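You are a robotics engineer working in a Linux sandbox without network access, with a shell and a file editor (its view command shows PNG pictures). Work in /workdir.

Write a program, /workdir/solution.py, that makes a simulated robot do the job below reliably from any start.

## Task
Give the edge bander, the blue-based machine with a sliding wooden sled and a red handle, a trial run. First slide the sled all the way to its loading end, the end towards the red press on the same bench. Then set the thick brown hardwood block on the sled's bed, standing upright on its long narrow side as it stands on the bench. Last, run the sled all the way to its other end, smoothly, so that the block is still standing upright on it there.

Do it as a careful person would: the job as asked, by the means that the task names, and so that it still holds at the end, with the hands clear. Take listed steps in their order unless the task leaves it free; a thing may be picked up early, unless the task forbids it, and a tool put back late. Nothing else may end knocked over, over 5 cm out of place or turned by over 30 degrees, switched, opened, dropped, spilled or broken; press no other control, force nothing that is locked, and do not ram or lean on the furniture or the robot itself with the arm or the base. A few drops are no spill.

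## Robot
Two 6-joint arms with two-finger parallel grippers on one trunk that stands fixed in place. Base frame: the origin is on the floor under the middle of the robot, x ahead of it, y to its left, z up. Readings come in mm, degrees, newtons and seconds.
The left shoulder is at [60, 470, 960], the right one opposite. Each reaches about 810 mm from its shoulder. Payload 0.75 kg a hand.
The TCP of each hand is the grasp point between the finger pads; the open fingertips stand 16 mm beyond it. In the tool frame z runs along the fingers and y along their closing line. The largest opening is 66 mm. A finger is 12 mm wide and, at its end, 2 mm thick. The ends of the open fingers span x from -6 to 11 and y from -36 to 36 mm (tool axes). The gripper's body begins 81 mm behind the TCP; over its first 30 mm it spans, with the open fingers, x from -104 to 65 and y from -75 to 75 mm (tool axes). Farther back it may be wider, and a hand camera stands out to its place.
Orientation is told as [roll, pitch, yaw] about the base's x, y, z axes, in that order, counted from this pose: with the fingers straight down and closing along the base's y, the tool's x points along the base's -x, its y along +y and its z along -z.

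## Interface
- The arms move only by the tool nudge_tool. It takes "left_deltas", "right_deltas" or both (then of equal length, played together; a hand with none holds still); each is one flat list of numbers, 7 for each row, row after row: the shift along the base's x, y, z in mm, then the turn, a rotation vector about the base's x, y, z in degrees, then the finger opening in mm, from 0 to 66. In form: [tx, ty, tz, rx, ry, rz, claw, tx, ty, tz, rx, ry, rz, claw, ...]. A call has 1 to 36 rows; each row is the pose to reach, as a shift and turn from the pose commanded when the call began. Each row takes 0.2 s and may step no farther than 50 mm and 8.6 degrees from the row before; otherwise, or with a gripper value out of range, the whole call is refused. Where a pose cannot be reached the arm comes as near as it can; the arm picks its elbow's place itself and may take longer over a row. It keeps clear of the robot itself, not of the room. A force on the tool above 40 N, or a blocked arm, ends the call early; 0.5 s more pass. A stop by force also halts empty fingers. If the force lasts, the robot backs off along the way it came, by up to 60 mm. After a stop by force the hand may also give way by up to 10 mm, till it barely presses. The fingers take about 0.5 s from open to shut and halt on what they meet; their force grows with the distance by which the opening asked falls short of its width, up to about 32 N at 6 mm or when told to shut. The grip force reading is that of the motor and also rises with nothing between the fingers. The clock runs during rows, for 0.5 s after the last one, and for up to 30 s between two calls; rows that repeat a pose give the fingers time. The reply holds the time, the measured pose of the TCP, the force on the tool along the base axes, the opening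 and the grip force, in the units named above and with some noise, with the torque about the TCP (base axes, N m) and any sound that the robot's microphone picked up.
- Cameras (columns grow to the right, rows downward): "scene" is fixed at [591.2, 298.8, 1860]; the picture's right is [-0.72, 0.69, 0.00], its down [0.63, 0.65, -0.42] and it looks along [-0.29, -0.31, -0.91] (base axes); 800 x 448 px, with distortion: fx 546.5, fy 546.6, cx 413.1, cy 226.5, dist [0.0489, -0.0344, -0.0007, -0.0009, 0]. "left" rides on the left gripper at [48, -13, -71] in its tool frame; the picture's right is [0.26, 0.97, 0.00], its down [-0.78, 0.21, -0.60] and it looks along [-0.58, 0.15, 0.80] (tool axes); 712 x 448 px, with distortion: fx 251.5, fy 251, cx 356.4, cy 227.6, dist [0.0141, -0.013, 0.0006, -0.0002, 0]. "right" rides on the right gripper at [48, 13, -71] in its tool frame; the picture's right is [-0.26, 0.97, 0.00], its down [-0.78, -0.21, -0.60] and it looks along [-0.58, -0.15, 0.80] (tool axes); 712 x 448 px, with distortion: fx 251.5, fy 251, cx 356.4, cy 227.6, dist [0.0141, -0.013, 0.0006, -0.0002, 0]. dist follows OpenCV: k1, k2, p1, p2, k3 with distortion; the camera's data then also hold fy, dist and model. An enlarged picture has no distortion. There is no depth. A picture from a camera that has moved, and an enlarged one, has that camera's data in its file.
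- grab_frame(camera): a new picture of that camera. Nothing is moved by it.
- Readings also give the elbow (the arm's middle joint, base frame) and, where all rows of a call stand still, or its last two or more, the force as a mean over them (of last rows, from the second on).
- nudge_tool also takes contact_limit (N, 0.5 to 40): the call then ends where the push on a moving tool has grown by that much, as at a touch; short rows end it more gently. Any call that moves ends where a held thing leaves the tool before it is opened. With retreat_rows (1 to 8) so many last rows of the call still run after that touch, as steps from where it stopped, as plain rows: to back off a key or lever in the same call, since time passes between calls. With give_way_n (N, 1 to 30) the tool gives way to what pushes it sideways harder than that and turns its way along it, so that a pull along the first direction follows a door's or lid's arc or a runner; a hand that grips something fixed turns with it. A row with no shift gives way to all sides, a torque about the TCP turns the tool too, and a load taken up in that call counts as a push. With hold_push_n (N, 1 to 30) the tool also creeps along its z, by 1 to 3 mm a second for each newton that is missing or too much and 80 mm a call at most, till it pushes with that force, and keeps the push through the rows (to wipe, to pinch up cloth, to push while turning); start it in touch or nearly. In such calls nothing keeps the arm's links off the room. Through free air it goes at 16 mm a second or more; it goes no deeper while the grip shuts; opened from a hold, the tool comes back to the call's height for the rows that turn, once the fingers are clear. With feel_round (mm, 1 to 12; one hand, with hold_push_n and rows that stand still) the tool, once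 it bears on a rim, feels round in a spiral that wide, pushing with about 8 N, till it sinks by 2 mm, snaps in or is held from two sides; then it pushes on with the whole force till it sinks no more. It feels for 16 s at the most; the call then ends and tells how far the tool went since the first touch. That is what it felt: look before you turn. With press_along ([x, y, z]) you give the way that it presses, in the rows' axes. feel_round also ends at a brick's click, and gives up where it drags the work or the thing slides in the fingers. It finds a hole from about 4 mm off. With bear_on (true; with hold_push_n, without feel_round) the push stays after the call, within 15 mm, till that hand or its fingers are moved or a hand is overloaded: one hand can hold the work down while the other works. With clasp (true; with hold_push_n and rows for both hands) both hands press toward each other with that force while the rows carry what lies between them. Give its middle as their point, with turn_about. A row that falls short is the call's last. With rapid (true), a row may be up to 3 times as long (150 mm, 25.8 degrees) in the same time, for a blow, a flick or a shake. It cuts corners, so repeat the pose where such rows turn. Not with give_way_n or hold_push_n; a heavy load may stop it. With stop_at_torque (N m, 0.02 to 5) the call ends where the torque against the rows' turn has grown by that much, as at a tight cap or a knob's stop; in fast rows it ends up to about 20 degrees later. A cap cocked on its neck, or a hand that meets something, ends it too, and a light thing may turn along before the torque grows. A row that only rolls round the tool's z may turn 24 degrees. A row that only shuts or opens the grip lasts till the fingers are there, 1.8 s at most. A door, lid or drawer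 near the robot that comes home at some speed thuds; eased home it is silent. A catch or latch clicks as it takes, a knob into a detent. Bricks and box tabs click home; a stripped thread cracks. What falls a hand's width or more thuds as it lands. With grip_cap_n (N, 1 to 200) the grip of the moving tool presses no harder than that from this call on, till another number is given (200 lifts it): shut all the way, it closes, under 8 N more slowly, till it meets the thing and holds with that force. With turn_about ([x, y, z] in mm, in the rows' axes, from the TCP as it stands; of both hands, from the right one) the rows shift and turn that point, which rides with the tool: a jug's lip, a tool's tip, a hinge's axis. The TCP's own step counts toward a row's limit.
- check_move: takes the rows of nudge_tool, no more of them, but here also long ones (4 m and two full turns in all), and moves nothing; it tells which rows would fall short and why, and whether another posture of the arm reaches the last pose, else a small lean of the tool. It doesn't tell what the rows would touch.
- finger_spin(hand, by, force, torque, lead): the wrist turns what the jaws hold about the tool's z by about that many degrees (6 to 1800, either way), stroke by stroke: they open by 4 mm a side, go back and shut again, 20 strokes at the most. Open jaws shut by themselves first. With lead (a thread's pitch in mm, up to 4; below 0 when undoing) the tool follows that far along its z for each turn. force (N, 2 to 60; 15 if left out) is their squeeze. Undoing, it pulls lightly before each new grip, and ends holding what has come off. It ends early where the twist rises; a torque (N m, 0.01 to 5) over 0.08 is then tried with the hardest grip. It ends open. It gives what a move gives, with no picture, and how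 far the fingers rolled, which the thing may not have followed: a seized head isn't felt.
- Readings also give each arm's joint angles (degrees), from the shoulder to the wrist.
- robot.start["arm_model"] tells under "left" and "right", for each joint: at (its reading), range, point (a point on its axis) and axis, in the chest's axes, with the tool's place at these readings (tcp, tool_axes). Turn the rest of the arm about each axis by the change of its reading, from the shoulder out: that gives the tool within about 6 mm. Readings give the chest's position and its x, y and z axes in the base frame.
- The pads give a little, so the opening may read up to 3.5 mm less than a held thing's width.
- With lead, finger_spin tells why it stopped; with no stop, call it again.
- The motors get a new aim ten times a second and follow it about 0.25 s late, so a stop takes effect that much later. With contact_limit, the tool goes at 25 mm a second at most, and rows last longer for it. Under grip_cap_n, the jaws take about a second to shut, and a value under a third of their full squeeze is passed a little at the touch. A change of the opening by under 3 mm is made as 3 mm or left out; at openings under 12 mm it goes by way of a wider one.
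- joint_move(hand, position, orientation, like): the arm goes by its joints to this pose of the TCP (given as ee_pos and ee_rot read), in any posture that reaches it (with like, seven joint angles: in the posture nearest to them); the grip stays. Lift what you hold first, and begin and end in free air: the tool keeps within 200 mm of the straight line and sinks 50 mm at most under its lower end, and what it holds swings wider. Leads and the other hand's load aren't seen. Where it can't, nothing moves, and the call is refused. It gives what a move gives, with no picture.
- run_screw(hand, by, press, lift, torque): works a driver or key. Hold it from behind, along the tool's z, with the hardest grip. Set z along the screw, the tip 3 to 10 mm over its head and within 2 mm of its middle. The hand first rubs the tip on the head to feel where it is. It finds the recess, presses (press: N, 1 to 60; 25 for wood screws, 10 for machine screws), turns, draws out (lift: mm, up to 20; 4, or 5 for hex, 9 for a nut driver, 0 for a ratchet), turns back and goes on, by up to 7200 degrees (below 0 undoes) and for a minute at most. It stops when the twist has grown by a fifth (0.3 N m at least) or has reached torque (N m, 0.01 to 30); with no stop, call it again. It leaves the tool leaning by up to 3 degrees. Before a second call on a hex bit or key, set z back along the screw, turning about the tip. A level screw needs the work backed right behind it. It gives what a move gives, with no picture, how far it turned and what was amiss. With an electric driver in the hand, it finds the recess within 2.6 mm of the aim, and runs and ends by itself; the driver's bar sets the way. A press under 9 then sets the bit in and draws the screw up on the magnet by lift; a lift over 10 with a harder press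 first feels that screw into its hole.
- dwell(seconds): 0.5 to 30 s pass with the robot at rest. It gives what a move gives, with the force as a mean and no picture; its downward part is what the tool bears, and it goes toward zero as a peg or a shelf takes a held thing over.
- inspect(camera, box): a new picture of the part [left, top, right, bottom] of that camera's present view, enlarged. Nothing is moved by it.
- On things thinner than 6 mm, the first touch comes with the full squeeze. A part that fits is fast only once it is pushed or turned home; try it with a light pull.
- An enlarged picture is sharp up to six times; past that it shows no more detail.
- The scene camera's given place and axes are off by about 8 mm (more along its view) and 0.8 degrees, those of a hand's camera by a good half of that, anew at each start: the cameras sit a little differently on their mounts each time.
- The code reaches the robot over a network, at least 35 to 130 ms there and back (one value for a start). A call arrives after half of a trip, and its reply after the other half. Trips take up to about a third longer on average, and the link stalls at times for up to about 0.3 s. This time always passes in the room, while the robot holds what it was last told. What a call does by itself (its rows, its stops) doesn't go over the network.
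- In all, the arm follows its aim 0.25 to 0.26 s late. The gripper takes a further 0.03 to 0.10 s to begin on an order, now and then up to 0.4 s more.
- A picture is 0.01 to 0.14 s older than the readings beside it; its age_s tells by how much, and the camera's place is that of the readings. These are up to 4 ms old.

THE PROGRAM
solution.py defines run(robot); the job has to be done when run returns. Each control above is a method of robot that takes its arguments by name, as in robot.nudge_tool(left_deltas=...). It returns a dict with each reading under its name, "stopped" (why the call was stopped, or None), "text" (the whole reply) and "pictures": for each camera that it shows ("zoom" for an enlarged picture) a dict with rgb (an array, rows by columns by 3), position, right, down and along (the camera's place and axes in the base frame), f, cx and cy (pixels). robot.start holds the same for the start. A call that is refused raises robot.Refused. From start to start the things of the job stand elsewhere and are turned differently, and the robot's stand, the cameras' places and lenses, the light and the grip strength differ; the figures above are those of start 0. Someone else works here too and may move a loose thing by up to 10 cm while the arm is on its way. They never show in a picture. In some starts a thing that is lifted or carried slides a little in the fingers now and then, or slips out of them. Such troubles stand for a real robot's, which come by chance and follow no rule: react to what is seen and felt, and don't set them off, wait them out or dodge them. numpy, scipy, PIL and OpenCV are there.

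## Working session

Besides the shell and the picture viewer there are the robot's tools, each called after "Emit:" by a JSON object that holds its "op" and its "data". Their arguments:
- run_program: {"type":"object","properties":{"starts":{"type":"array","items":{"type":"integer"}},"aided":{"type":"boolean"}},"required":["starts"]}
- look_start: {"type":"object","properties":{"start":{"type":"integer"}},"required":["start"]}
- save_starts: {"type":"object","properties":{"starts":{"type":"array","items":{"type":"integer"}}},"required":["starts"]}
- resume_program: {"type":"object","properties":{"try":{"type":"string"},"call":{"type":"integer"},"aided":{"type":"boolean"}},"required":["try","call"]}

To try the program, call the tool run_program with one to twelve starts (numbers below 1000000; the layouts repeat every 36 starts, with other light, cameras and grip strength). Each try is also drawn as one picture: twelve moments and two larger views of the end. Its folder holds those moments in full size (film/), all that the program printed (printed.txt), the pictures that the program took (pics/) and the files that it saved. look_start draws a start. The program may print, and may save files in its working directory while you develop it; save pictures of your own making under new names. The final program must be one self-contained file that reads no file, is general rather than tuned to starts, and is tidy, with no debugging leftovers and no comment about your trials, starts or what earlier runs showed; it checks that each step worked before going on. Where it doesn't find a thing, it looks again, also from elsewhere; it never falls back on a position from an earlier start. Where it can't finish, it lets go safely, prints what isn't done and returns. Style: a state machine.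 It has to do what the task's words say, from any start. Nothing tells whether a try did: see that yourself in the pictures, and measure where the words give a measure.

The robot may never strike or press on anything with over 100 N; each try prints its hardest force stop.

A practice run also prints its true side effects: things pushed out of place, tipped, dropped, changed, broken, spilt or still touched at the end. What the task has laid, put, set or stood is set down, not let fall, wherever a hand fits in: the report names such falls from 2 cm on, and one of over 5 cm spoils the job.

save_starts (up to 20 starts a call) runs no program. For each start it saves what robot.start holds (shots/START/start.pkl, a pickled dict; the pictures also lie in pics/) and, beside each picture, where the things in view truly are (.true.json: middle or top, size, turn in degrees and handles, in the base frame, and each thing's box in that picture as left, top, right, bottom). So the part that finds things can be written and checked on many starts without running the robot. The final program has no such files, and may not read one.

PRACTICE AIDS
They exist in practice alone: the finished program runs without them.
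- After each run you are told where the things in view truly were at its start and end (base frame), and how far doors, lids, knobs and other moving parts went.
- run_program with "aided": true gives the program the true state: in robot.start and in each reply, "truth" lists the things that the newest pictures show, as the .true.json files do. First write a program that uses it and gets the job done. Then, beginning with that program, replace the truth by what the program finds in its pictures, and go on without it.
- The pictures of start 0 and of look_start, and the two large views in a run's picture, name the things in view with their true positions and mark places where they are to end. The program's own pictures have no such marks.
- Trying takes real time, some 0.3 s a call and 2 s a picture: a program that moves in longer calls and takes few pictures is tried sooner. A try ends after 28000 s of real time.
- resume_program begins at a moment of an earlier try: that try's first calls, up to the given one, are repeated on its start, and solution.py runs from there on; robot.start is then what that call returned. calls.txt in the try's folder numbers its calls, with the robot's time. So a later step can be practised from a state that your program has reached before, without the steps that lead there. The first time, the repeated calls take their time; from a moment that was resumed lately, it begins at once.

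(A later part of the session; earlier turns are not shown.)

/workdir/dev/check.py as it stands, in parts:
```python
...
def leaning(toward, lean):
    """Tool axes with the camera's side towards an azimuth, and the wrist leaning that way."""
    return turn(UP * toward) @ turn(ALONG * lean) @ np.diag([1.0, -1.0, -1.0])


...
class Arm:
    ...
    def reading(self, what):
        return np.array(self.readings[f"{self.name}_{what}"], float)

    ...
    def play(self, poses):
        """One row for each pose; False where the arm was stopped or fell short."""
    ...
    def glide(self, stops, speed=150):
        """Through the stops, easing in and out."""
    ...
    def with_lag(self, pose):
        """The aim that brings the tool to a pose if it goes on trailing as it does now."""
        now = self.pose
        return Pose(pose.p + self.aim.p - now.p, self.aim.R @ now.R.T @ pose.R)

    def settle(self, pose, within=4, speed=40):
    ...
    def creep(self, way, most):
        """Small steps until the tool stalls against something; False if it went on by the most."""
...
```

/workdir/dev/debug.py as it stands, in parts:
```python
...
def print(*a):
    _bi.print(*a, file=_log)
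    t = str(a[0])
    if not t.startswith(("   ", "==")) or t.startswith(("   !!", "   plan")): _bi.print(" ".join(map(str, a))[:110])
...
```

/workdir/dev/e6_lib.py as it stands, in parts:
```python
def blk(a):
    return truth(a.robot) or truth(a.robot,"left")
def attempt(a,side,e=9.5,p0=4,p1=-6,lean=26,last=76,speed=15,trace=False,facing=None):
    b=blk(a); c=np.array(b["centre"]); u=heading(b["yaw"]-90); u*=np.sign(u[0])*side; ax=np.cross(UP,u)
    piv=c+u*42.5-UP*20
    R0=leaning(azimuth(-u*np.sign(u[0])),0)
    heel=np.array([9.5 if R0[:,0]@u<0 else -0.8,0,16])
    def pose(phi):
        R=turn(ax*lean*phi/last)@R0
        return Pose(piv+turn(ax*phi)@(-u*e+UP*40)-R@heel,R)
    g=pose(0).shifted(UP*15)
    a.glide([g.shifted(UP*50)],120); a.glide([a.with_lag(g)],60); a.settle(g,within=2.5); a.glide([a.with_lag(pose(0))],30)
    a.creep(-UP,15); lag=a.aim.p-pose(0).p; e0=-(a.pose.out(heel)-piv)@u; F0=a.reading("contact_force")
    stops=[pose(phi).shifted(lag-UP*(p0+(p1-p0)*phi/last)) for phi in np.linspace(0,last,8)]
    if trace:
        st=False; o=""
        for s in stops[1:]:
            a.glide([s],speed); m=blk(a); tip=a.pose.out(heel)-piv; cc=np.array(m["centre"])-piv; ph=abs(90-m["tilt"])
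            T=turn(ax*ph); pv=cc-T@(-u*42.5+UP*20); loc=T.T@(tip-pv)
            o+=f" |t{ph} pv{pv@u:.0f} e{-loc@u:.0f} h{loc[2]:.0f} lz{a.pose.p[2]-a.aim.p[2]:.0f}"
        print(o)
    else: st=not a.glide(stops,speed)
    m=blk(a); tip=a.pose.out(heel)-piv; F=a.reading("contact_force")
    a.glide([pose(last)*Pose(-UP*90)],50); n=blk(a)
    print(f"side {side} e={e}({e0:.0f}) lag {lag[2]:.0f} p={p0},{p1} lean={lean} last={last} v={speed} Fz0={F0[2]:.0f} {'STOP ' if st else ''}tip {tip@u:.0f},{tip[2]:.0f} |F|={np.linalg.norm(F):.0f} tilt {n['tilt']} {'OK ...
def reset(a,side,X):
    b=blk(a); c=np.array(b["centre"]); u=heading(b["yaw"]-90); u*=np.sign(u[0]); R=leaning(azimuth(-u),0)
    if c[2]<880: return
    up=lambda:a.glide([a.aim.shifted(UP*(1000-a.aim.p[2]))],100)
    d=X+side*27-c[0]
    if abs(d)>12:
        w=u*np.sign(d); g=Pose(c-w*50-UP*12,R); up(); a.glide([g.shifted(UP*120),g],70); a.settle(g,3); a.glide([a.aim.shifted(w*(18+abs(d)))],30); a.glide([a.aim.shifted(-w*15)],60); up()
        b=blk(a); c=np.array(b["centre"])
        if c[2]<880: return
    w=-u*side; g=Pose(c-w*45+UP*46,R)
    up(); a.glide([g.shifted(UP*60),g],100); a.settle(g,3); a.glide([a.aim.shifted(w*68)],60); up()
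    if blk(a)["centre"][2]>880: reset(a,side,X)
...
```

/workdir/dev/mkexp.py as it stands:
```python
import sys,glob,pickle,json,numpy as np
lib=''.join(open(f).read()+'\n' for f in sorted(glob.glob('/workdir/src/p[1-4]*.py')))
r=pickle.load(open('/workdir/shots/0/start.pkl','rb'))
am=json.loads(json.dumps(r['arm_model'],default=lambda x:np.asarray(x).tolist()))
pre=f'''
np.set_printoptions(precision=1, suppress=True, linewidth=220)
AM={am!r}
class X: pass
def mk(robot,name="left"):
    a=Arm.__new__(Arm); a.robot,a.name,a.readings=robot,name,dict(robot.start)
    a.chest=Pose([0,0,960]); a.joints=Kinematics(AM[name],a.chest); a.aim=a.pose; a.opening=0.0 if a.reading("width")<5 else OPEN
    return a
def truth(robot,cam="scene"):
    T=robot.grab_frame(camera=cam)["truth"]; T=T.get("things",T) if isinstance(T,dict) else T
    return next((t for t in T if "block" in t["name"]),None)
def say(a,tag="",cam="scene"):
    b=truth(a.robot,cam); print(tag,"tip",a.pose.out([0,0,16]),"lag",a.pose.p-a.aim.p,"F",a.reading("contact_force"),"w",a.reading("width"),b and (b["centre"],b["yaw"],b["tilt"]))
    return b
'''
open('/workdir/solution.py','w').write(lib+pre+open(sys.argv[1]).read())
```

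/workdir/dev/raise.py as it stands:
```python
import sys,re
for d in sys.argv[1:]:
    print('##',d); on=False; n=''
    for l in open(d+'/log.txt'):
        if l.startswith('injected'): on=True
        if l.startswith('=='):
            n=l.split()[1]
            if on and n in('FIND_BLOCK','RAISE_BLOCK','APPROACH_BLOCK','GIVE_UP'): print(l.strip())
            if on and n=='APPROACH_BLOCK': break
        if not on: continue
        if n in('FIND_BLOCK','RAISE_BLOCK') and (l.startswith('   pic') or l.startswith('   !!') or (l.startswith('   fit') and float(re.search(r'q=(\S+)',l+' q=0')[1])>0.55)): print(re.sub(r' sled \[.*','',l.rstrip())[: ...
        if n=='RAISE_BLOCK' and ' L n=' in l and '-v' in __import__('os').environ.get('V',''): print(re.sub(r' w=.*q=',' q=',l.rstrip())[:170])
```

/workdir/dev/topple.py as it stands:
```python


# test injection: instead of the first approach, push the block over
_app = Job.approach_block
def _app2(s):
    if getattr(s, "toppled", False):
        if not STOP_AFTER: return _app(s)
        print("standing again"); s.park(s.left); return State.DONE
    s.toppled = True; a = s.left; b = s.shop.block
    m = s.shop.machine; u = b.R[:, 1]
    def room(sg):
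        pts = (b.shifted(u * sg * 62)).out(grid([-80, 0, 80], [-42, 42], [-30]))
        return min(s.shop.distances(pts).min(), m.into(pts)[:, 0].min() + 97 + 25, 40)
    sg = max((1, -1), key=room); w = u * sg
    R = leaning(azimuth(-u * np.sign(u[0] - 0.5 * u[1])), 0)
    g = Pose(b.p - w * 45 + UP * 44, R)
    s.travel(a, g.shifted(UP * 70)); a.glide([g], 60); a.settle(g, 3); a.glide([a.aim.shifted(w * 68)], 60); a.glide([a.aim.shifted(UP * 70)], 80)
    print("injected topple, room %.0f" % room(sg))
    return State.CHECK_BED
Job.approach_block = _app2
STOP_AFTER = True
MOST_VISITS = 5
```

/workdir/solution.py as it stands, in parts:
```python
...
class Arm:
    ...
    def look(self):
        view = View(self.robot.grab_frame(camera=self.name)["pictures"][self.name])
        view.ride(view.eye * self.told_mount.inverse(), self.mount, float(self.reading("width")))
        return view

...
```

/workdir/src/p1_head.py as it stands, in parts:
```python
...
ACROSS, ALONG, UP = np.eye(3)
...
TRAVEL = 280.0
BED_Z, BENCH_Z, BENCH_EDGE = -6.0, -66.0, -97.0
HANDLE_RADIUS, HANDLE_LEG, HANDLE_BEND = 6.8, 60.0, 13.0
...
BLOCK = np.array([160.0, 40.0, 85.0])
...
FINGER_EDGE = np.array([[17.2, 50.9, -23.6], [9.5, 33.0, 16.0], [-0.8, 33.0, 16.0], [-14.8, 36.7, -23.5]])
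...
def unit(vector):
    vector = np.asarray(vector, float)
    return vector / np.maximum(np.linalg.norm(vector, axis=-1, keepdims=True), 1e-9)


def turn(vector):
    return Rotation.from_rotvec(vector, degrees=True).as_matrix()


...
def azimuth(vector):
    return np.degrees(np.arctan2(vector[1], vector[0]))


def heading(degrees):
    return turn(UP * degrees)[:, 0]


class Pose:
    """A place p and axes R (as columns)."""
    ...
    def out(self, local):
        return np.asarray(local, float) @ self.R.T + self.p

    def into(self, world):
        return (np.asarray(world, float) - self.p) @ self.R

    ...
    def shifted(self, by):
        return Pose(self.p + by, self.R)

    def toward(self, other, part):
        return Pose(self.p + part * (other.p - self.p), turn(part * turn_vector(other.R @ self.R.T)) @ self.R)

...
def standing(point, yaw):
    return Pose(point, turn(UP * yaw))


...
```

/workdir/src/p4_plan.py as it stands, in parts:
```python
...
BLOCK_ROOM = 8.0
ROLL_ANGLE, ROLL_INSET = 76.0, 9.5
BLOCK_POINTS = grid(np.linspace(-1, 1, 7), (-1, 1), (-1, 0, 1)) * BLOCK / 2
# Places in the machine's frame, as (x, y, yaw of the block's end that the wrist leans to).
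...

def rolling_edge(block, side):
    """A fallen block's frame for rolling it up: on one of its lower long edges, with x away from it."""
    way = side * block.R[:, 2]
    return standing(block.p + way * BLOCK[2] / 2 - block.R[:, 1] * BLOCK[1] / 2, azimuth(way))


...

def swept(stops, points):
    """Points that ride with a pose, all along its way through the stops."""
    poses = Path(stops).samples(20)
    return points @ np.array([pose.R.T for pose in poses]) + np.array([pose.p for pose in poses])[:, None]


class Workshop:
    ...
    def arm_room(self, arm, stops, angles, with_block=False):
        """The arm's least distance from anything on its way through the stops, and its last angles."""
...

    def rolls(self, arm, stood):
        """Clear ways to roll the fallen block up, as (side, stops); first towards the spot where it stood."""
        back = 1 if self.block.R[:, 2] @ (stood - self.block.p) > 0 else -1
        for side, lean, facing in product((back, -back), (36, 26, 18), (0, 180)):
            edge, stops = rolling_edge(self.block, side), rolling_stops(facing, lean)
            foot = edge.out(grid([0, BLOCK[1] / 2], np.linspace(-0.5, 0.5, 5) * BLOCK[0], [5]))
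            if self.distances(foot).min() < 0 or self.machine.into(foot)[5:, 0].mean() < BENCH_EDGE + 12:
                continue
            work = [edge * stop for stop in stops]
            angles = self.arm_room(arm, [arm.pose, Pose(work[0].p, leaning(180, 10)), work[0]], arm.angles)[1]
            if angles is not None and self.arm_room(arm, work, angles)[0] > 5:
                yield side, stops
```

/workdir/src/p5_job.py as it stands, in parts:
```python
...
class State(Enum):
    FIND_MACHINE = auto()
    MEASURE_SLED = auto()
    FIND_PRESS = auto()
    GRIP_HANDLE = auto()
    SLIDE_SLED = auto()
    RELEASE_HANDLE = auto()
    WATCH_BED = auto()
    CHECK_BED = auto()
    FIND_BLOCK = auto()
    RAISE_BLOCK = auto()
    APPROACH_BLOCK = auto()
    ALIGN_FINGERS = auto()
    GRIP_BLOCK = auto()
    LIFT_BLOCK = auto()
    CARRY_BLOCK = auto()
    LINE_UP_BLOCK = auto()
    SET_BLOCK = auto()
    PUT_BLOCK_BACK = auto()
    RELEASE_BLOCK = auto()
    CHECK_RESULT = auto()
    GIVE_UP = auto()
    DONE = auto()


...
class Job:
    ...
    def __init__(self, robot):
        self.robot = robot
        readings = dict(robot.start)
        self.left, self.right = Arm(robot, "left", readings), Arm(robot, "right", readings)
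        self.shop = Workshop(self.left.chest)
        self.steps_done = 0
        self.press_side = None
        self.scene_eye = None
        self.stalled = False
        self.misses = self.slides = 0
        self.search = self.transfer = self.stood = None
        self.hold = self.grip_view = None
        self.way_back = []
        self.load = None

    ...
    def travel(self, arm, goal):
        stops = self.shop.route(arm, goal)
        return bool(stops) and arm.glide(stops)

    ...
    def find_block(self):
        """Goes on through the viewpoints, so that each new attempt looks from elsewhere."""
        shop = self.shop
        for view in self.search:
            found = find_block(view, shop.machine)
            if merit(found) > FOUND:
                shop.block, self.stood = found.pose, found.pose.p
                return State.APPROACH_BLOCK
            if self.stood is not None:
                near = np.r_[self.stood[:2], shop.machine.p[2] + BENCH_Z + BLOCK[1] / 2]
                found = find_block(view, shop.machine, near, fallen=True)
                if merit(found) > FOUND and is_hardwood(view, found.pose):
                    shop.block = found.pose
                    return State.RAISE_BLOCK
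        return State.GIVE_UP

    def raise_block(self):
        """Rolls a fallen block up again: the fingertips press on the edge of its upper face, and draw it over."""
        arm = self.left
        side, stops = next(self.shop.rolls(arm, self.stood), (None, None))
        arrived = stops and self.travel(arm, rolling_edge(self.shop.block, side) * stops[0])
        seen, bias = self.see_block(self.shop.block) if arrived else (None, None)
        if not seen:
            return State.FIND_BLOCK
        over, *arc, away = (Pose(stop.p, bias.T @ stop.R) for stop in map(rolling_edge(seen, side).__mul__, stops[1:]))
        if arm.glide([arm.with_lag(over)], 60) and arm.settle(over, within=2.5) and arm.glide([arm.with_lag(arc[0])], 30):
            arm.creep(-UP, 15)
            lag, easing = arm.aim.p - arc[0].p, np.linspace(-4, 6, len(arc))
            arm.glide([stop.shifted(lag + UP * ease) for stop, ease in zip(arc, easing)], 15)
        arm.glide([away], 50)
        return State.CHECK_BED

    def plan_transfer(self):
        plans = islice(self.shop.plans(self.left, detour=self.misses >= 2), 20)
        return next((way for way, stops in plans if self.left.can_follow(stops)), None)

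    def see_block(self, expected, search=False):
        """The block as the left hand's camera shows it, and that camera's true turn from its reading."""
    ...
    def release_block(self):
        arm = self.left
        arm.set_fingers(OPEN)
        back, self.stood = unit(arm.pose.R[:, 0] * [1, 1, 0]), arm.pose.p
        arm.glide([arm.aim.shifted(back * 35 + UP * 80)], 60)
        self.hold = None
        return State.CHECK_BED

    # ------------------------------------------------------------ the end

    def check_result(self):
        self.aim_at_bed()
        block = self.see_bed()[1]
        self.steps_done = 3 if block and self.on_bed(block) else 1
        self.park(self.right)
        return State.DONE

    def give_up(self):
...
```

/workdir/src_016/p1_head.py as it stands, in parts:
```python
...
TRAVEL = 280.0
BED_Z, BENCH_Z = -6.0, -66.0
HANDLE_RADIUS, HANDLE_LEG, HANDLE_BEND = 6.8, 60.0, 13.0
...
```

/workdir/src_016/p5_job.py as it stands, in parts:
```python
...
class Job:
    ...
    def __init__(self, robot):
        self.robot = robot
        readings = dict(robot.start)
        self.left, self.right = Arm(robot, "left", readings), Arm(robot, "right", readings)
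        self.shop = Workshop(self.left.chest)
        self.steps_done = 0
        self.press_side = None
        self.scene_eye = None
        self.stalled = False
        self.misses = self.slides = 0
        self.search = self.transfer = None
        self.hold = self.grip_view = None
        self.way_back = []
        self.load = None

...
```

Emit:
{"op": "resume_program", "data": {"try": "029_start6", "call": 33, "aided": true}}

```text
start 6: the program ran to its end; ended at 319 s after 144 calls; force stops 1, the hardest at 40 N; side effects: vice block tipped; bander sled was not taken as far as it goes; picture: runs/030_start6/film.png
truly, at the start (base frame, mm): bander sled middle [546.0, -127.0, 909.0], slid to 120.0 (shut 0.0, open 280.0); hardwood block middle [458.0, 280.0, 892.0], turned 92.0 degrees; bander sled bed top [574.0, -133.0, 910.0], turned -90.0 degrees; teak moulding piece middle [434.0, -620.0, 864.0], turned -90.0 degrees
truly, at the end (base frame, mm): bander sled middle [546.0, -7.0, 909.0], slid to 0.0 (shut 0.0, open 280.0); hardwood block middle [379.0, 297.0, 870.0], turned 78.0 degrees; bander sled bed top [574.0, -13.0, 910.0], turned -90.0 degrees; plywood core middle [713.0, 330.0, 859.0], turned -90.0 degrees; press heater switch middle [522.0, 505.0, 915.0], turned to -24.0 degrees (shut -24.0, open 24.0); glue roller middle [650.0, -162.0, 936.0], turned to -0.0 degrees (shut 0.0, open 360.0); glue roller arm middle [672.0, -162.0, 967.0], slid to -0.0 (shut 0.0, open 30.0); bander heater switch middle [672.0, -318.0, 955.0], turned to -24.0 degrees (shut -24.0, open 24.0); teak veneer panel middle [883.0, 330.0, 852.0], turned -90.0 degrees; glue heat dial middle [672.0, -395.0, 950.0], turned to -0.0 degrees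 (shut 0.0, open 120.0); laminate press cord middle [867.0, 485.0, 909.0]
truly, parts that move: bander sled slides from 0 (shut) to 280 (open) mm: 120 at the start, -0 to 120.6 on the way, 0 at the end; glue heat dial turns from 0 (shut) to 120 (open) degrees: -0 at the start, -0 to -0 on the way, -0 at the end; bander heater switch turns from -24 (shut) to 24 (open) degrees: -24 at the start, -24 to -24 on the way, -24 at the end; glue roller turns from 0 (shut) to 360 (open) degrees: -0 at the start, -0 to -0 on the way, -0 at the end; glue roller arm slides from 0 (shut) to 30 (open) mm: -0 at the start, -0 to -0 on the way, -0 at the end; press heater switch turns from -24 (shut) to 24 (open) degrees: -24 at the start, -24 to -24 on the way, -24 at the end; press platen slides from 0 (shut) to 60 (open) mm: 0 at the start, 0 to 0 on the way, 0 at the end
 |t8 pv1 e8 h40 lz15 |t21 pv1 e8 h39 lz13 |t31 pv1 e6 h40 lz11 |t44 pv1 e6 h39 lz9 |t64 pv-10 e3 h40 lz-1 |t0 pv-4 e-34 h15 lz-2 |t0 pv-4 e-38 h10 lz-2
side 1 e=9.5(9) lag -13 p=4,-6 lean=26 last=76 v=15 Fz0=24 tip 34,10 |F|=26 tilt 90 no moved -4 yaw -1 x 391.0
 |t11 pv0 e7 h39 lz-5 |t25 pv1 e7 h40 lz-6 |t38 pv-0 e6 h40 lz-7 |t60 pv-12 e2 h40 lz-17 |t0 pv-4 e-31 h17 lz-19 |t0 pv-4 e-36 h10 lz-19 |t0 pv-4 e-41 h6 lz-17
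side 1 e=9.5(6) lag 8 p=4,4 lean=26 last=76 v=15 Fz0=20 tip 37,6 |F|=26 tilt 90 no moved -4 yaw -1 x 387.0
 |t5 pv0 e7 h40 lz-5 |t16 pv1 e8 h40 lz-5 |t29 pv1 e7 h40 lz-6 |t43 pv1 e7 h39 lz-8 |t11 pv-13 e-33 h26 lz-18 |t0 pv-2 e-31 h14 lz-19 |t0 pv-2 e-37 h7 lz-19
side 1 e=13(12) lag 8 p=4,4 lean=26 last=76 v=15 Fz0=20 tip 35,7 |F|=21 tilt 90 no moved -2 yaw -1 x 385.0
side 1 e=9.5(7) lag 7 p=4,4 lean=26 last=76 v=15 Fz0=22 tip 35,5 |F|=26 tilt 90 no moved 2 yaw -2 x 387.0
side 1 e=13(9) lag 7 p=4,4 lean=26 last=76 v=15 Fz0=23 tip 36,6 |F|=24 tilt 90 no moved -4 yaw -3 x 383.0
side 1 e=13(10) lag 8 p=8,8 lean=26 last=76 v=15 Fz0=18 tip 35,5 |F|=27 tilt 90 no moved -1 yaw -1 x 382.0
side 1 e=11(8) lag 9 p=4,10 lean=26 last=76 v=15 Fz0=20 tip 36,5 |F|=29 tilt 90 no moved -3 yaw -2 x 379.0
```

```bash
cd /workdir && python3 - <<'P'
s=open('dev/e6_lib.py').read()
s=s.replace("p0=4,p1=-6,lean=26,last=76","p0=4,p1=4,lean=22,last=56,fin=(20,16)")
s=s.replace("""    stops=[pose(phi).shifted(lag-UP*(p0+(p1-p0)*phi/last)) for phi in np.linspace(0,last,8)]
""","""    stops=[pose(phi).shifted(lag-UP*(p0+(p1-p0)*phi/last)) for phi in np.linspace(0,last,6)]
    end=Pose(piv+u*fin[0]+UP*fin[1]-pose(last).R@heel,pose(last).R)
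    stops+=[stops[-1].toward(end.shifted(lag-UP*p1),k) for k in (0.5,1)]
""")
s=s.replace("a.glide([pose(last)*Pose(-UP*90)],50)","a.glide([a.with_lag(end.shifted(u*25+UP*5)),a.with_lag(Pose(end.p+u*30+UP*100,R0))],50)")
s=s.replace("last={last}","last={last} fin={fin}")
open('dev/e6_lib.py','w').write(s)
P
cat dev/e6_lib.py > dev/e6.py; cat >> dev/e6.py <<'E'
X0=435
TRIALS=[(1,dict(trace=True,e=11)),(1,dict(e=11)),(1,dict(e=8)),(1,dict(e=14)),(1,dict(e=17)),(1,dict(e=11,lean=10)),(1,dict(e=11,lean=0)),(-1,dict(e=11)),(-1,dict(e=7)),(-1,dict(e=15)),(-1,dict(e=11,lean=10))]
E
python3 dev/mkexp.py dev/e6.py
```

```text
(no output)
```

Emit:
{"op": "resume_program", "data": {"try": "029_start6", "call": 33, "aided": true}}

```text
start 6: the program ran to its end; ended at 507 s after 226 calls; force stops 4, the hardest at 54 N; side effects: vice block tipped; bander sled was not taken as far as it goes; picture: runs/031_start6/film.png
truly, at the start (base frame, mm): bander sled middle [546.0, -127.0, 909.0], slid to 120.0 (shut 0.0, open 280.0); hardwood block middle [458.0, 280.0, 892.0], turned 92.0 degrees; bander sled bed top [574.0, -133.0, 910.0], turned -90.0 degrees; teak moulding piece middle [434.0, -620.0, 864.0], turned -90.0 degrees
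truly, at the end (base frame, mm): bander sled middle [546.0, -7.0, 909.0], slid to 0.0 (shut 0.0, open 280.0); hardwood block middle [380.0, 311.0, 870.0], turned 70.0 degrees; bander sled bed top [574.0, -13.0, 910.0], turned -90.0 degrees; glue roller middle [650.0, -162.0, 936.0], turned to -0.0 degrees (shut 0.0, open 360.0); glue roller arm middle [672.0, -162.0, 967.0], slid to -0.0 (shut 0.0, open 30.0); press heater switch middle [522.0, 505.0, 915.0], turned to -24.0 degrees (shut -24.0, open 24.0); bander heater switch middle [672.0, -318.0, 955.0], turned to -24.0 degrees (shut -24.0, open 24.0); glue heat dial middle [672.0, -395.0, 950.0], turned to -0.0 degrees (shut 0.0, open 120.0); glue brush middle [404.0, 720.0, 858.0], turned -90.0 degrees; plywood core middle [713.0, 330.0, 859.0], turned -90.0 degrees
truly, parts that move: bander sled slides from 0 (shut) to 280 (open) mm: 120 at the start, 0 to 120 on the way, 0 at the end; glue roller turns from 0 (shut) to 360 (open) degrees: -0 at the start, -0 to -0 on the way, -0 at the end; glue roller arm slides from 0 (shut) to 30 (open) mm: -0 at the start, -0 to -0 on the way, -0 at the end; press heater switch turns from -24 (shut) to 24 (open) degrees: -24 at the start, -24 to -24 on the way, -24 at the end; bander heater switch turns from -24 (shut) to 24 (open) degrees: -24 at the start, -24 to -24 on the way, -24 at the end; glue heat dial turns from 0 (shut) to 120 (open) degrees: -0 at the start, -0 to -0 on the way, -0 at the end
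 |t7 pv0 e8 h40 lz16 |t22 pv0 e8 h39 lz15 |t38 pv1 e8 h39 lz14 |t90 pv-21 e20 h40 lz-1 |t90 pv-21 e14 h46 lz-1 |t90 pv-21 e7 h44 lz-1 |t90 pv-21 e5 h43 lz5
side 1 e=11(9) lag -12 p=4,4 lean=22 last=56 fin=(20, 16) v=15 Fz0=22 tip 23,4 |F|=25 tilt 0 OK moved 42 yaw -2 x 437.0
side 1 e=11(10) lag -12 p=4,4 lean=22 last=56 fin=(20, 16) v=15 Fz0=22 tip 22,5 |F|=25 tilt 90 no moved -6 yaw -4 x 386.0
side 1 e=8(3) lag -9 p=4,4 lean=22 last=56 fin=(20, 16) v=15 Fz0=21 tip 24,4 |F|=24 tilt 0 OK moved 46 yaw -2 x 432.0
side 1 e=14(14) lag -12 p=4,4 lean=22 last=56 fin=(20, 16) v=15 Fz0=24 tip 21,4 |F|=26 tilt 0 OK moved 42 yaw -2 x 440.0
side 1 e=17(16) lag -13 p=4,4 lean=22 last=56 fin=(20, 16) v=15 Fz0=24 tip 21,5 |F|=19 tilt 0 OK moved 43 yaw -2 x 434.0
side 1 e=11(9) lag -13 p=4,4 lean=10 last=56 fin=(20, 16) v=15 Fz0=22 tip 21,2 |F|=14 tilt 90 no moved 0 yaw -3 x 396.0
side 1 e=11(9) lag -10 p=4,4 lean=0 last=56 fin=(20, 16) v=15 Fz0=21 tip 23,5 |F|=7 tilt 90 no moved 2 yaw -2 x 398.0
side -1 e=11(13) lag -12 p=4,4 lean=22 last=56 fin=(20, 16) v=15 Fz0=25 STOP tip 8,41 |F|=5 tilt 90 no moved 7 yaw 0 x 392.0
side -1 e=7(12) lag -9 p=4,4 lean=22 last=56 fin=(20, 16) v=15 Fz0=23 STOP tip 9,40 |F|=12 tilt 90 no moved 6 yaw 1 x 387.0
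side -1 e=15(16) lag -12 p=4,4 lean=22 last=56 fin=(20, 16) v=15 Fz0=29 STOP tip 9,40 |F|=1 tilt 90 no moved 5 yaw 1 x 382.0
side -1 e=11(12) lag -12 p=4,4 lean=10 last=56 fin=(20, 16) v=15 Fz0=31 STOP tip 5,41 |F|=9 tilt 90 no moved 2 yaw 0 x 380.0
```

```bash
cd /workdir && sed -i 's|lz{a.pose.p\[2\]-a.aim.p\[2\]:.0f}"|lz{a.pose.p[2]-a.aim.p[2]:.0f} F{np.rint(a.reading("contact_force")).astype(int)}"+("STOP" if a.readings["stopped"] else "")|' dev/e6_lib.py && sed -i "s|F{np.rint(a.reading(\"contact_force\")).astype(int)}|F{np.rint(a.reading('contact_force')).astype(int)}|" dev/e6_lib.py && python3 - <<'P'
s=open('/workdir/dev/e6_lib.py').read()
s=s.replace("        print(o)\n","        print(o, np.rint(a.angles))\n")
s=s.replace("    if c[2]<880: return\n    up=","""    if c[2]<880:
        d=X-side*35-c[0]
        if d>15:
            g=Pose(c-u*65+UP*18,R); a.glide([g.shifted(UP*100),g],70); a.glide([a.aim.shifted(u*(12+d))],30); a.glide([a.aim.shifted(-u*10),a.aim.shifted(UP*100)],70)
        return
    up=""")
open('/workdir/dev/e6_lib.py','w').write(s)
P
cat dev/e6_lib.py > dev/e6.py; cat >> dev/e6.py <<'E'
X0=395
TRIALS=[(-1,dict(trace=True,e=11)),(-1,dict(e=11)),(-1,dict(trace=True,e=11,p0=0,p1=2)),(-1,dict(e=8,p0=0,p1=2)),(-1,dict(e=11,p0=0,p1=2,lean=30)),(-1,dict(e=14,p0=0,p1=2))]
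E
python3 dev/mkexp.py dev/e6.py; python3 -c "compile(open('/workdir/solution.py').read(),'s','exec')"
```

```text
(no output)
```

Emit:
{"op": "resume_program", "data": {"try": "029_start6", "call": 33, "aided": true}}

```text
start 6: the program crashed; ended at 255 s after 95 calls; force stops 3, the hardest at 45 N; side effects: vice block tipped; bander sled was not taken as far as it goes; picture: runs/032_start6/film.png
truly, at the start (base frame, mm): bander sled middle [546.0, -127.0, 909.0], slid to 120.0 (shut 0.0, open 280.0); hardwood block middle [458.0, 280.0, 892.0], turned 92.0 degrees; bander sled bed top [574.0, -133.0, 910.0], turned -90.0 degrees; teak moulding piece middle [434.0, -620.0, 864.0], turned -90.0 degrees
truly, at the end (base frame, mm): 
truly, parts that move: bander sled slides from 0 (shut) to 280 (open) mm: 120 at the start, 0 to 120 on the way, 0 at the end; glue roller turns from 0 (shut) to 360 (open) degrees: -0 at the start, -0 to -0 on the way, -0 at the end; glue roller arm slides from 0 (shut) to 30 (open) mm: -0 at the start, -0 to -0 on the way, -0 at the end; press heater switch turns from -24 (shut) to 24 (open) degrees: -24 at the start, -24 to -24 on the way, -24 at the end; bander heater switch turns from -24 (shut) to 24 (open) degrees: -24 at the start, -24 to -24 on the way, -24 at the end; glue heat dial turns from 0 (shut) to 120 (open) degrees: -0 at the start, -0 to -0 on the way, -0 at the end
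 |t0 pv-0 e11 h41 lz16 F[10 -4 27] |t6 pv-0 e11 h42 lz17 F[13 -4 26] |t17 pv-1 e10 h41 lz18 F[10 -4 27] |t22 pv-1 e7 h41 lz20 F[ 8 -2 28] |t32 pv-0 e8 h41 lz22 F[ 1 -3 38] |t23 pv-0 e3 h41 lz0 F[ 2 -1  2]STOP |t0 pv9 e-14 h5 lz5 F[ 0 -1 10] [ 40.   1. 132. -26.  32.  58.]
side -1 e=11(12) lag -12 p=4,4 lean=22 last=56 fin=(20, 16) v=15 Fz0=22 tip 23,5 |F|=10 tilt 90 no moved 9 yaw 0 x 417.0
side -1 e=11(13) lag -12 p=4,4 lean=22 last=56 fin=(20, 16) v=15 Fz0=25 STOP tip 13,39 |F|=6 tilt 90 no moved 9 yaw 0 x 408.0
 |t0 pv0 e13 h41 lz12 F[14 -4 20] |t10 pv-0 e12 h40 lz13 F[13 -5 20] |t16 pv-0 e9 h40 lz14 F[10 -5 22] |t21 pv0 e7 h40 lz17 F[ 9 -3 26] |t38 pv-0 e7 h40 lz18 F[-4  0 32] |t3 pv7 e-8 h37 lz0 F[0 0 0]STOP |t0 pv11 e-9 h7 lz5 F[ 1 -1  7] [ 41.   1. 131. -26.  32.  57.]
side -1 e=11(14) lag -12 p=0,2 lean=22 last=56 fin=(20, 16) v=15 Fz0=24 tip 20,7 |F|=7 tilt 90 no moved 11 yaw 0 x 413.0
Traceback (most recent call last):
  File "solution.py", line 952, in run
    reset(a,side,X0); attempt(a,side,**args)
                      ~~~~~~~^^^^^^^^^^^^^^^
  File "solution.py", line 932, in attempt
    print(f"side {side} e={e}({e0:.0f}) lag {lag[2]:.0f} p={p0},{p1} lean={lean} last={last} fin={fin} v={speed} Fz0={F0[2]:.0f} {'STOP ' if st else ''}tip {tip@u:.0f},{tip[2]:.0f} |F|={np.linalg.norm(F):.0f} tilt {n['tilt']} {'OK' if n['centre'][2]>885 else 'no'} moved {(np.array(n['centre'])-c)@u:.0f} yaw {n['yaw']-b['yaw']:.0f} x {n['centre'][0]}")
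                                                                                                                                                                                                                       ~^^^^^^^^
TypeError: 'NoneType' object is not subscriptable
```

```bash
cd /workdir && python3 - <<'P'
s=open('dev/e6_lib.py').read()
i=s.index("def attempt"); j=s.index("def reset")
new='''def attempt(a,side,e=12,p0=2,lean=20,sink=10,step=4,fin=(-5,-20),trace=False):
    b=blk(a); c=np.array(b["centre"]); u=heading(b["yaw"]-90); u*=np.sign(u[0])*side; ax=np.cross(UP,u)
    edge=standing(c+u*42.5-UP*20,azimuth(u))
    R0=leaning(azimuth(-u*np.sign(u[0])),0); R=turn(ax*lean)@R0
    heel=np.array([9.5 if R0[:,0]@u<0 else -0.8,0,16])
    touch=Pose(edge.out([-e,0,43])-R@heel,R); g=touch.shifted(UP*15)
    a.glide([g.shifted(UP*50)],120); a.glide([a.with_lag(g)],60); a.settle(g,within=2.5); a.glide([a.with_lag(touch)],30)
    a.creep(-UP,15); F0=a.reading("contact_force"); tip=lambda: edge.into(a.pose.out(heel)); t0=tip(); st=False; o=""; Fm=0
    for n in range(16):
        t=tip()
        if t[2]<40-sink: break
        d=edge.R@unit([t[2],0,-t[0]])*step-UP*p0*(n==0)
        if not a.play([a.aim.shifted(d*k) for k in (1/3,2/3,1)]): st=True; break
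        Fm=max(Fm,np.linalg.norm(a.reading("contact_force")))
        if trace and n%2:
            m=blk(a); ph=abs(90-m["tilt"]); T=turn(ALONG*ph); pv=edge.into(m["centre"])-T@[-42.5,0,20]; loc=T.T@(tip()-pv)
            o+=f" |x{tip()[0]:.0f} t{ph} pv{pv[0]:.0f} e{-loc[0]:.0f} F{np.linalg.norm(a.reading('contact_force')):.0f}"
    t1=tip()
    if t1[2]>14 and not st: st=not a.glide([a.aim.shifted(u*fin[0]+UP*fin[1])],20)
    t2=tip()
    a.glide([a.aim.shifted(u*20+UP*15),Pose(a.aim.p+u*30+UP*110,R0)],50); nb=blk(a) or dict(tilt=-1,centre=[0,0,0],yaw=0)
    if trace: print(o)
    print(f"side {side} e={e}({-t0[0]:.0f}) z0 {t0[2]:.0f} p={p0} lean={lean} Fz0={F0[2]:.0f} Fm={Fm:.0f} n={n} {'STOP ' if st else ''}tip {t1[0]:.0f},{t1[2]:.0f} > {t2[0]:.0f},{t2[2]:.0f} tilt {nb['tilt']} {'OK' if nb['centre'][2]>885 else 'no'} moved {(np.array(nb['centre'])-c)@u:.0f} yaw {nb['yaw']-b['yaw']:.0f} x {nb['centre'][0]}")
'''
s=s[:i]+new+s[j:]
s=s.replace('''    return truth(a.robot) or truth(a.robot,"left")''','''    return truth(a.robot) or truth(a.robot,"left") or truth(a.robot,"right")''')
s=s.replace("reset(a,side,X0); attempt","reset(a,side,X0[side]); attempt")
open('dev/e7_lib.py','w').write(s)
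P
cat dev/e7_lib.py > dev/e7.py; cat >> dev/e7.py <<'E'
X0={1:435,-1:405}
TRIALS=[(1,dict(trace=True)),(1,dict(e=16)),(1,dict(lean=12)),(1,dict()),(-1,dict(trace=True)),(-1,dict(e=9)),(-1,dict(lean=12)),(-1,dict(e=15))]
E
python3 dev/mkexp.py dev/e7.py
```

```text
(no output)
```

Emit:
{"op": "resume_program", "data": {"try": "029_start6", "call": 33, "aided": true}}

```text
start 6: the program ran to its end; ended at 353 s after 187 calls; force stops 0; side effects: vice block tipped; bander sled was not taken as far as it goes; picture: runs/033_start6/film.png
truly, at the start (base frame, mm): bander sled middle [546.0, -127.0, 909.0], slid to 120.0 (shut 0.0, open 280.0); hardwood block middle [458.0, 280.0, 892.0], turned 92.0 degrees; bander sled bed top [574.0, -133.0, 910.0], turned -90.0 degrees; teak moulding piece middle [434.0, -620.0, 864.0], turned -90.0 degrees
truly, at the end (base frame, mm): bander sled middle [546.0, -7.0, 909.0], slid to 0.0 (shut 0.0, open 280.0); hardwood block middle [387.0, 279.0, 892.0], turned 84.0 degrees; bander sled bed top [574.0, -13.0, 910.0], turned -90.0 degrees; glue roller middle [650.0, -162.0, 936.0], turned to -0.0 degrees (shut 0.0, open 360.0); glue roller arm middle [672.0, -162.0, 967.0], slid to -0.0 (shut 0.0, open 30.0); press heater switch middle [522.0, 505.0, 915.0], turned to -24.0 degrees (shut -24.0, open 24.0); bander heater switch middle [672.0, -318.0, 955.0], turned to -24.0 degrees (shut -24.0, open 24.0); plywood core middle [713.0, 330.0, 859.0], turned -90.0 degrees; glue heat dial middle [672.0, -395.0, 950.0], turned to -0.0 degrees (shut 0.0, open 120.0)
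truly, parts that move: bander sled slides from 0 (shut) to 280 (open) mm: 120 at the start, 0 to 120 on the way, 0 at the end; glue roller turns from 0 (shut) to 360 (open) degrees: -0 at the start, -0 to -0 on the way, -0 at the end; glue roller arm slides from 0 (shut) to 30 (open) mm: -0 at the start, -0 to -0 on the way, -0 at the end; press heater switch turns from -24 (shut) to 24 (open) degrees: -24 at the start, -24 to -24 on the way, -24 at the end; bander heater switch turns from -24 (shut) to 24 (open) degrees: -24 at the start, -24 to -24 on the way, -24 at the end; glue heat dial turns from 0 (shut) to 120 (open) degrees: -0 at the start, -0 to -0 on the way, -0 at the end
 |x-5 t0 pv0 e5 F20 |x1 t0 pv0 e-1 F13 |x9 t0 pv0 e-9 F22
side 1 e=12(11) z0 44 p=2 lean=20 Fz0=22 Fm=22 n=6 tip 9,29 > 6,13 tilt 90 no moved 0 yaw 0 x 395.0
side 1 e=16(16) z0 44 p=2 lean=20 Fz0=22 Fm=26 n=10 tip 20,28 > 18,12 tilt 90 no moved 10 yaw 0 x 405.0
side 1 e=12(8) z0 42 p=2 lean=12 Fz0=18 Fm=21 n=9 tip 23,28 > 21,12 tilt 90 no moved 0 yaw 0 x 405.0
side 1 e=12(9) z0 43 p=2 lean=20 Fz0=21 Fm=22 n=7 tip 14,29 > 13,12 tilt 90 no moved -1 yaw 0 x 404.0
 |x-14 t1 pv-0 e14 F23 |x-6 t10 pv-0 e13 F18 |x6 t21 pv-1 e9 F17 |x15 t23 pv-0 e1 F17 |x26 t41 pv0 e2 F14
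side -1 e=12(15) z0 44 p=2 lean=20 Fz0=21 Fm=23 n=11 tip 30,28 > 25,11 tilt 90 no moved 3 yaw 0 x 433.0
side -1 e=9(13) z0 44 p=2 lean=20 Fz0=21 Fm=26 n=10 tip 28,28 > 24,8 tilt 90 no moved 4 yaw 0 x 429.0
side -1 e=12(14) z0 42 p=2 lean=12 Fz0=24 Fm=26 n=11 tip 30,27 > 25,10 tilt 90 no moved -3 yaw -1 x 432.0
side -1 e=15(19) z0 44 p=2 lean=20 Fz0=21 Fm=25 n=12 tip 30,28 > 25,11 tilt 180 OK moved 45 yaw -1 x 387.0
```

```bash
cd /workdir && python3 - <<'P'
s=open('dev/e7_lib.py').read()
s=s.replace("e=12,p0=2,lean=20,sink=10,step=4","e=11,p0=3,lean=24,sink=9,step=5")
s=s.replace("R=turn(ax*lean)@R0\n","R=R0; lean_now=0\n").replace("[-e,0,43]","[-e,0,40]")
s=s.replace("""        if not a.play([a.aim.shifted(d*k) for k in (1/3,2/3,1)]): st=True; break
""","""        want=np.clip(lean*(t[0]+step+e)/(26+e),lean_now,lean); T=turn(ax*(want-lean_now)); lean_now=want
        nxt=Pose(a.aim.out(heel)+d-T@a.aim.R@heel,T@a.aim.R)
        if not a.play([a.aim.toward(nxt,k) for k in (1/2,1)]): st=True; break
""")
open('dev/e7_lib.py','w').write(s)
P
cat dev/e7_lib.py > dev/e7.py; cat >> dev/e7.py <<'E'
X0={1:435,-1:405}
TRIALS=[(1,dict(trace=True)),(1,dict(e=15)),(1,dict(lean=32)),(1,dict()),(1,dict(p0=7)),(-1,dict(trace=True)),(-1,dict(e=8)),(-1,dict(lean=32)),(-1,dict(e=14)),(-1,dict(p0=7))]
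E
python3 dev/mkexp.py dev/e7.py
```

```text
(no output)
```

Emit:
{"op": "resume_program", "data": {"try": "029_start6", "call": 33, "aided": true}}

```text
start 6: the program ran to its end; ended at 673 s after 365 calls; force stops 0; side effects: bander sled was not taken as far as it goes; picture: runs/034_start6/film.png
truly, at the start (base frame, mm): bander sled middle [546.0, -127.0, 909.0], slid to 120.0 (shut 0.0, open 280.0); hardwood block middle [458.0, 280.0, 892.0], turned 92.0 degrees; bander sled bed top [574.0, -133.0, 910.0], turned -90.0 degrees; teak moulding piece middle [434.0, -620.0, 864.0], turned -90.0 degrees
truly, at the end (base frame, mm): bander sled middle [546.0, -7.0, 909.0], slid to 0.0 (shut 0.0, open 280.0); hardwood block middle [393.0, 302.0, 892.0], turned 50.0 degrees; bander sled bed top [574.0, -13.0, 910.0], turned -90.0 degrees; press heater switch middle [522.0, 505.0, 915.0], turned to -24.0 degrees (shut -24.0, open 24.0); glue roller middle [650.0, -162.0, 936.0], turned to -0.0 degrees (shut 0.0, open 360.0); glue roller arm middle [672.0, -162.0, 967.0], slid to -0.0 (shut 0.0, open 30.0); bander heater switch middle [672.0, -318.0, 955.0], turned to -24.0 degrees (shut -24.0, open 24.0); plywood core middle [713.0, 330.0, 859.0], turned -90.0 degrees; glue heat dial middle [672.0, -395.0, 950.0], turned to -0.0 degrees (shut 0.0, open 120.0); glue brush middle [404.0, 720.0, 858.0], turned -90.0 degrees
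truly, parts that move: bander sled slides from 0 (shut) to 280 (open) mm: 120 at the start, 0 to 120 on the way, 0 at the end; glue roller turns from 0 (shut) to 360 (open) degrees: -0 at the start, -0 to -0 on the way, -0 at the end; glue roller arm slides from 0 (shut) to 30 (open) mm: -0 at the start, -0 to -0 on the way, -0 at the end; press heater switch turns from -24 (shut) to 24 (open) degrees: -24 at the start, -24 to -24 on the way, -24 at the end; bander heater switch turns from -24 (shut) to 24 (open) degrees: -24 at the start, -24 to -24 on the way, -24 at the end; glue heat dial turns from 0 (shut) to 120 (open) degrees: -0 at the start, -0 to -0 on the way, -0 at the end
 |x-3 t6 pv1 e7 F25 |x9 t20 pv1 e6 F19 |x22 t40 pv0 e5 F16
side 1 e=11(9) z0 40 p=3 lean=24 Fz0=23 Fm=28 n=7 tip 20,19 > 19,4 tilt 0 OK moved 41 yaw -2 x 436.0
side 1 e=15(13) z0 40 p=3 lean=24 Fz0=23 Fm=27 n=8 tip 23,22 > 19,5 tilt 0 OK moved 42 yaw -2 x 437.0
side 1 e=11(10) z0 40 p=3 lean=32 Fz0=25 Fm=27 n=7 tip 20,17 > 18,6 tilt 0 OK moved 40 yaw -1 x 432.0
side 1 e=11(9) z0 40 p=3 lean=24 Fz0=26 Fm=26 n=7 tip 21,18 > 19,5 tilt 0 OK moved 41 yaw -1 x 434.0
side 1 e=11(9) z0 40 p=7 lean=24 Fz0=24 Fm=30 n=6 tip 17,16 > 15,4 tilt 0 OK moved 38 yaw -1 x 430.0
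 |x-12 t2 pv-1 e12 F27 |x-0 t7 pv0 e6 F23 |x13 t23 pv-0 e3 F19 |x26 t48 pv-3 e3 F10
side -1 e=11(14) z0 40 p=3 lean=24 Fz0=26 Fm=27 n=8 tip 26,30 > 23,9 tilt 0 OK moved 43 yaw -2 x 391.0
side -1 e=8(9) z0 40 p=3 lean=24 Fz0=26 Fm=27 n=8 tip 33,17 > 26,5 tilt 0 OK moved 47 yaw -2 x 386.0
side -1 e=11(12) z0 40 p=3 lean=32 Fz0=26 Fm=26 n=9 tip 32,22 > 26,7 tilt 90 no moved 5 yaw -1 x 429.0
side -1 e=14(15) z0 40 p=3 lean=24 Fz0=25 Fm=26 n=9 tip 31,24 > 25,9 tilt 0 OK moved 45 yaw -2 x 391.0
side -1 e=11(14) z0 40 p=7 lean=24 Fz0=23 Fm=30 n=9 tip 31,21 > 25,6 tilt 0 OK moved 46 yaw -2 x 393.0
```

```bash
cd /workdir && python3 - <<'P'
def sub(f,a,b):
    s=open(f).read(); assert s.count(a)==1,(f,a,s.count(a)); open(f,'w').write(s.replace(a,b))
def cut(f,a,b,new):
    s=open(f).read(); i=s.index(a); j=s.index(b,i) if b else len(s); open(f,'w').write(s[:i]+new+s[j:])
sub('src/p1_head.py','BED_Z, BENCH_Z, BENCH_EDGE = -6.0, -66.0, -97.0','BED_Z, BENCH_Z = -6.0, -66.0')
f='src/p4_plan.py'
sub(f,'ROLL_ANGLE, ROLL_INSET = 76.0, 9.5\n','ROLL_FROM, ROLL_TO = -11.5, 26.0\n')
cut(f,'def rolling_edge','def swept','''def rolling_edge(block, stood):
    """The frame for rolling a fallen block up: on its lower edge next to where it stood, with x towards there."""
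    way = block.R[:, 2] * np.copysign(1, block.R[:, 2] @ (stood - block.p))
    return standing(block.p + way * BLOCK[2] / 2 - block.R[:, 1] * BLOCK[1] / 2, azimuth(way))


class Roll:
    """The hand's poses in that frame, with its camera in front (facing 0) or behind (180)."""

    def __init__(self, facing, lean):
        axes, self.lean = leaning(facing, 0), lean
        self.heel = min(FINGER_EDGE[1:3] * [1, 0, 1], key=lambda corner: axes[0] @ corner)
        self.look = Pose(np.array([-BLOCK[2] / 2, 0, 110]) + 40 * heading(facing), axes)
        self.away = Pose([ROLL_TO + 30, 0, 130], axes)

    def at(self, x, z):
        """With the fingertips' rear corner there; the hand leans the more the farther it has come."""
        axes = turn(ALONG * np.interp(x, (ROLL_FROM, ROLL_TO), (0, self.lean))) @ self.look.R
        return Pose([x, 0, z] - axes @ self.heel, axes)


''')
cut(f,'    def rolls(self',None,'''    def roll(self, arm, edge):
        """A way to roll the fallen block over that edge for which the arm has room and reach, or None."""
        for lean, facing in product((24, 17), (180, 0)):
            roll = Roll(facing, lean)
            stops = [edge * stop for stop in (roll.look, roll.at(ROLL_FROM, BLOCK[1]), roll.at(ROLL_TO, 30),
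                                              roll.at(ROLL_TO, 12), roll.away)]
            angles = self.arm_room(arm, [arm.pose, Pose(stops[0].p, leaning(180, 10)), stops[0]], arm.angles)[1]
            if angles is not None and self.arm_room(arm, stops, angles)[0] > 5:
                return roll
        return None
''')
f='src/p5_job.py'
sub(f,'''    RAISE_BLOCK = auto()
''','')
sub(f,'''    RELEASE_BLOCK = auto()
''','''    RELEASE_BLOCK = auto()
    TOUCH_FALLEN_BLOCK = auto()
    ROLL_BLOCK_UP = auto()
''')
sub(f,'return State.RAISE_BLOCK','return State.TOUCH_FALLEN_BLOCK')
cut(f,'    def raise_block','    def plan_transfer','')
sub(f,'''        self.search = self.transfer = self.stood = None
''','''        self.search = self.transfer = None
        self.stood = self.roll = None
''')
sub(f,'''    # ------------------------------------------------------------ the end
''','''    # ------------------------------------------------------------ a block that has fallen over

    def touch_fallen_block(self):
        """Lying, it is too wide for the fingers. They press on its upper face instead, close to an edge."""
        arm, shop = self.left, self.shop
        edge = rolling_edge(shop.block, self.stood)
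        self.roll = shop.roll(arm, edge)
        seen = self.roll and self.travel(arm, edge * self.roll.look) and self.see_block(shop.block)[0]
        if not seen:
            return State.FIND_BLOCK
        shop.block, touch = seen, rolling_edge(seen, self.stood) * self.roll.at(ROLL_FROM, BLOCK[1])
        over = touch.shifted(UP * 15)
        lined_up = arm.glide([arm.with_lag(over)], 60) and arm.settle(over, within=2.5)
        if lined_up and arm.glide([arm.with_lag(touch)], 30) and arm.creep(-UP, 12):
            return State.ROLL_BLOCK_UP
        arm.glide([arm.aim.shifted(UP * 70)], 60)
        return State.FIND_BLOCK

    def roll_block_up(self):
        """The fingertips go round the lower edge till they sink, then down: the block swings up behind them."""
        arm, roll, edge = self.left, self.roll, rolling_edge(self.shop.block, self.stood)
        edge = edge.shifted(UP * (edge.into(arm.pose.out(roll.heel))[2] - BLOCK[1]))
        for count in range(14):
            x, _, z = edge.into(arm.pose.out(roll.heel))
            if z < BLOCK[1] - 9:
                arm.glide([arm.aim.shifted(edge.R @ [-5, 0, -min(20, z - 4)])], 20)
                break
            axes, step = edge.R @ roll.at(x + 5, z).R, edge.R @ unit([z, 0, -x]) * 5 - UP * 5 * (count == 0)
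            goal = Pose(arm.aim.out(roll.heel) + step - axes @ roll.heel, axes)
            if not arm.play([arm.aim.toward(goal, 0.5), goal]):
                break
        arm.glide([arm.aim.shifted(edge.R @ [20, 0, 15]), edge * roll.away], 50)
        return State.CHECK_BED

    # ------------------------------------------------------------ the end
''')
P
sed -i 's/RAISE_BLOCK/TOUCH_FALLEN_BLOCK/g' dev/raise.py; sed -i "s/if n=='TOUCH_FALLEN_BLOCK' and/if n in('TOUCH_FALLEN_BLOCK','ROLL_BLOCK_UP') and/" dev/raise.py
sed -i 's/    print("injected topple, room %.0f" % room(sg))/    print("injected topple, room %.0f" % room(sg)); s.park(a); v = s.scene()\n    if _D.truth["hardwood block"]["tilt"] < 5: s.toppled = False/' dev/topple.py; sed -i 's/MOST_VISITS = 5/MOST_VISITS = 7/' dev/topple.py
./build.sh debug && cat dev/topple.py >> solution.py
```

```text
(no output)
```

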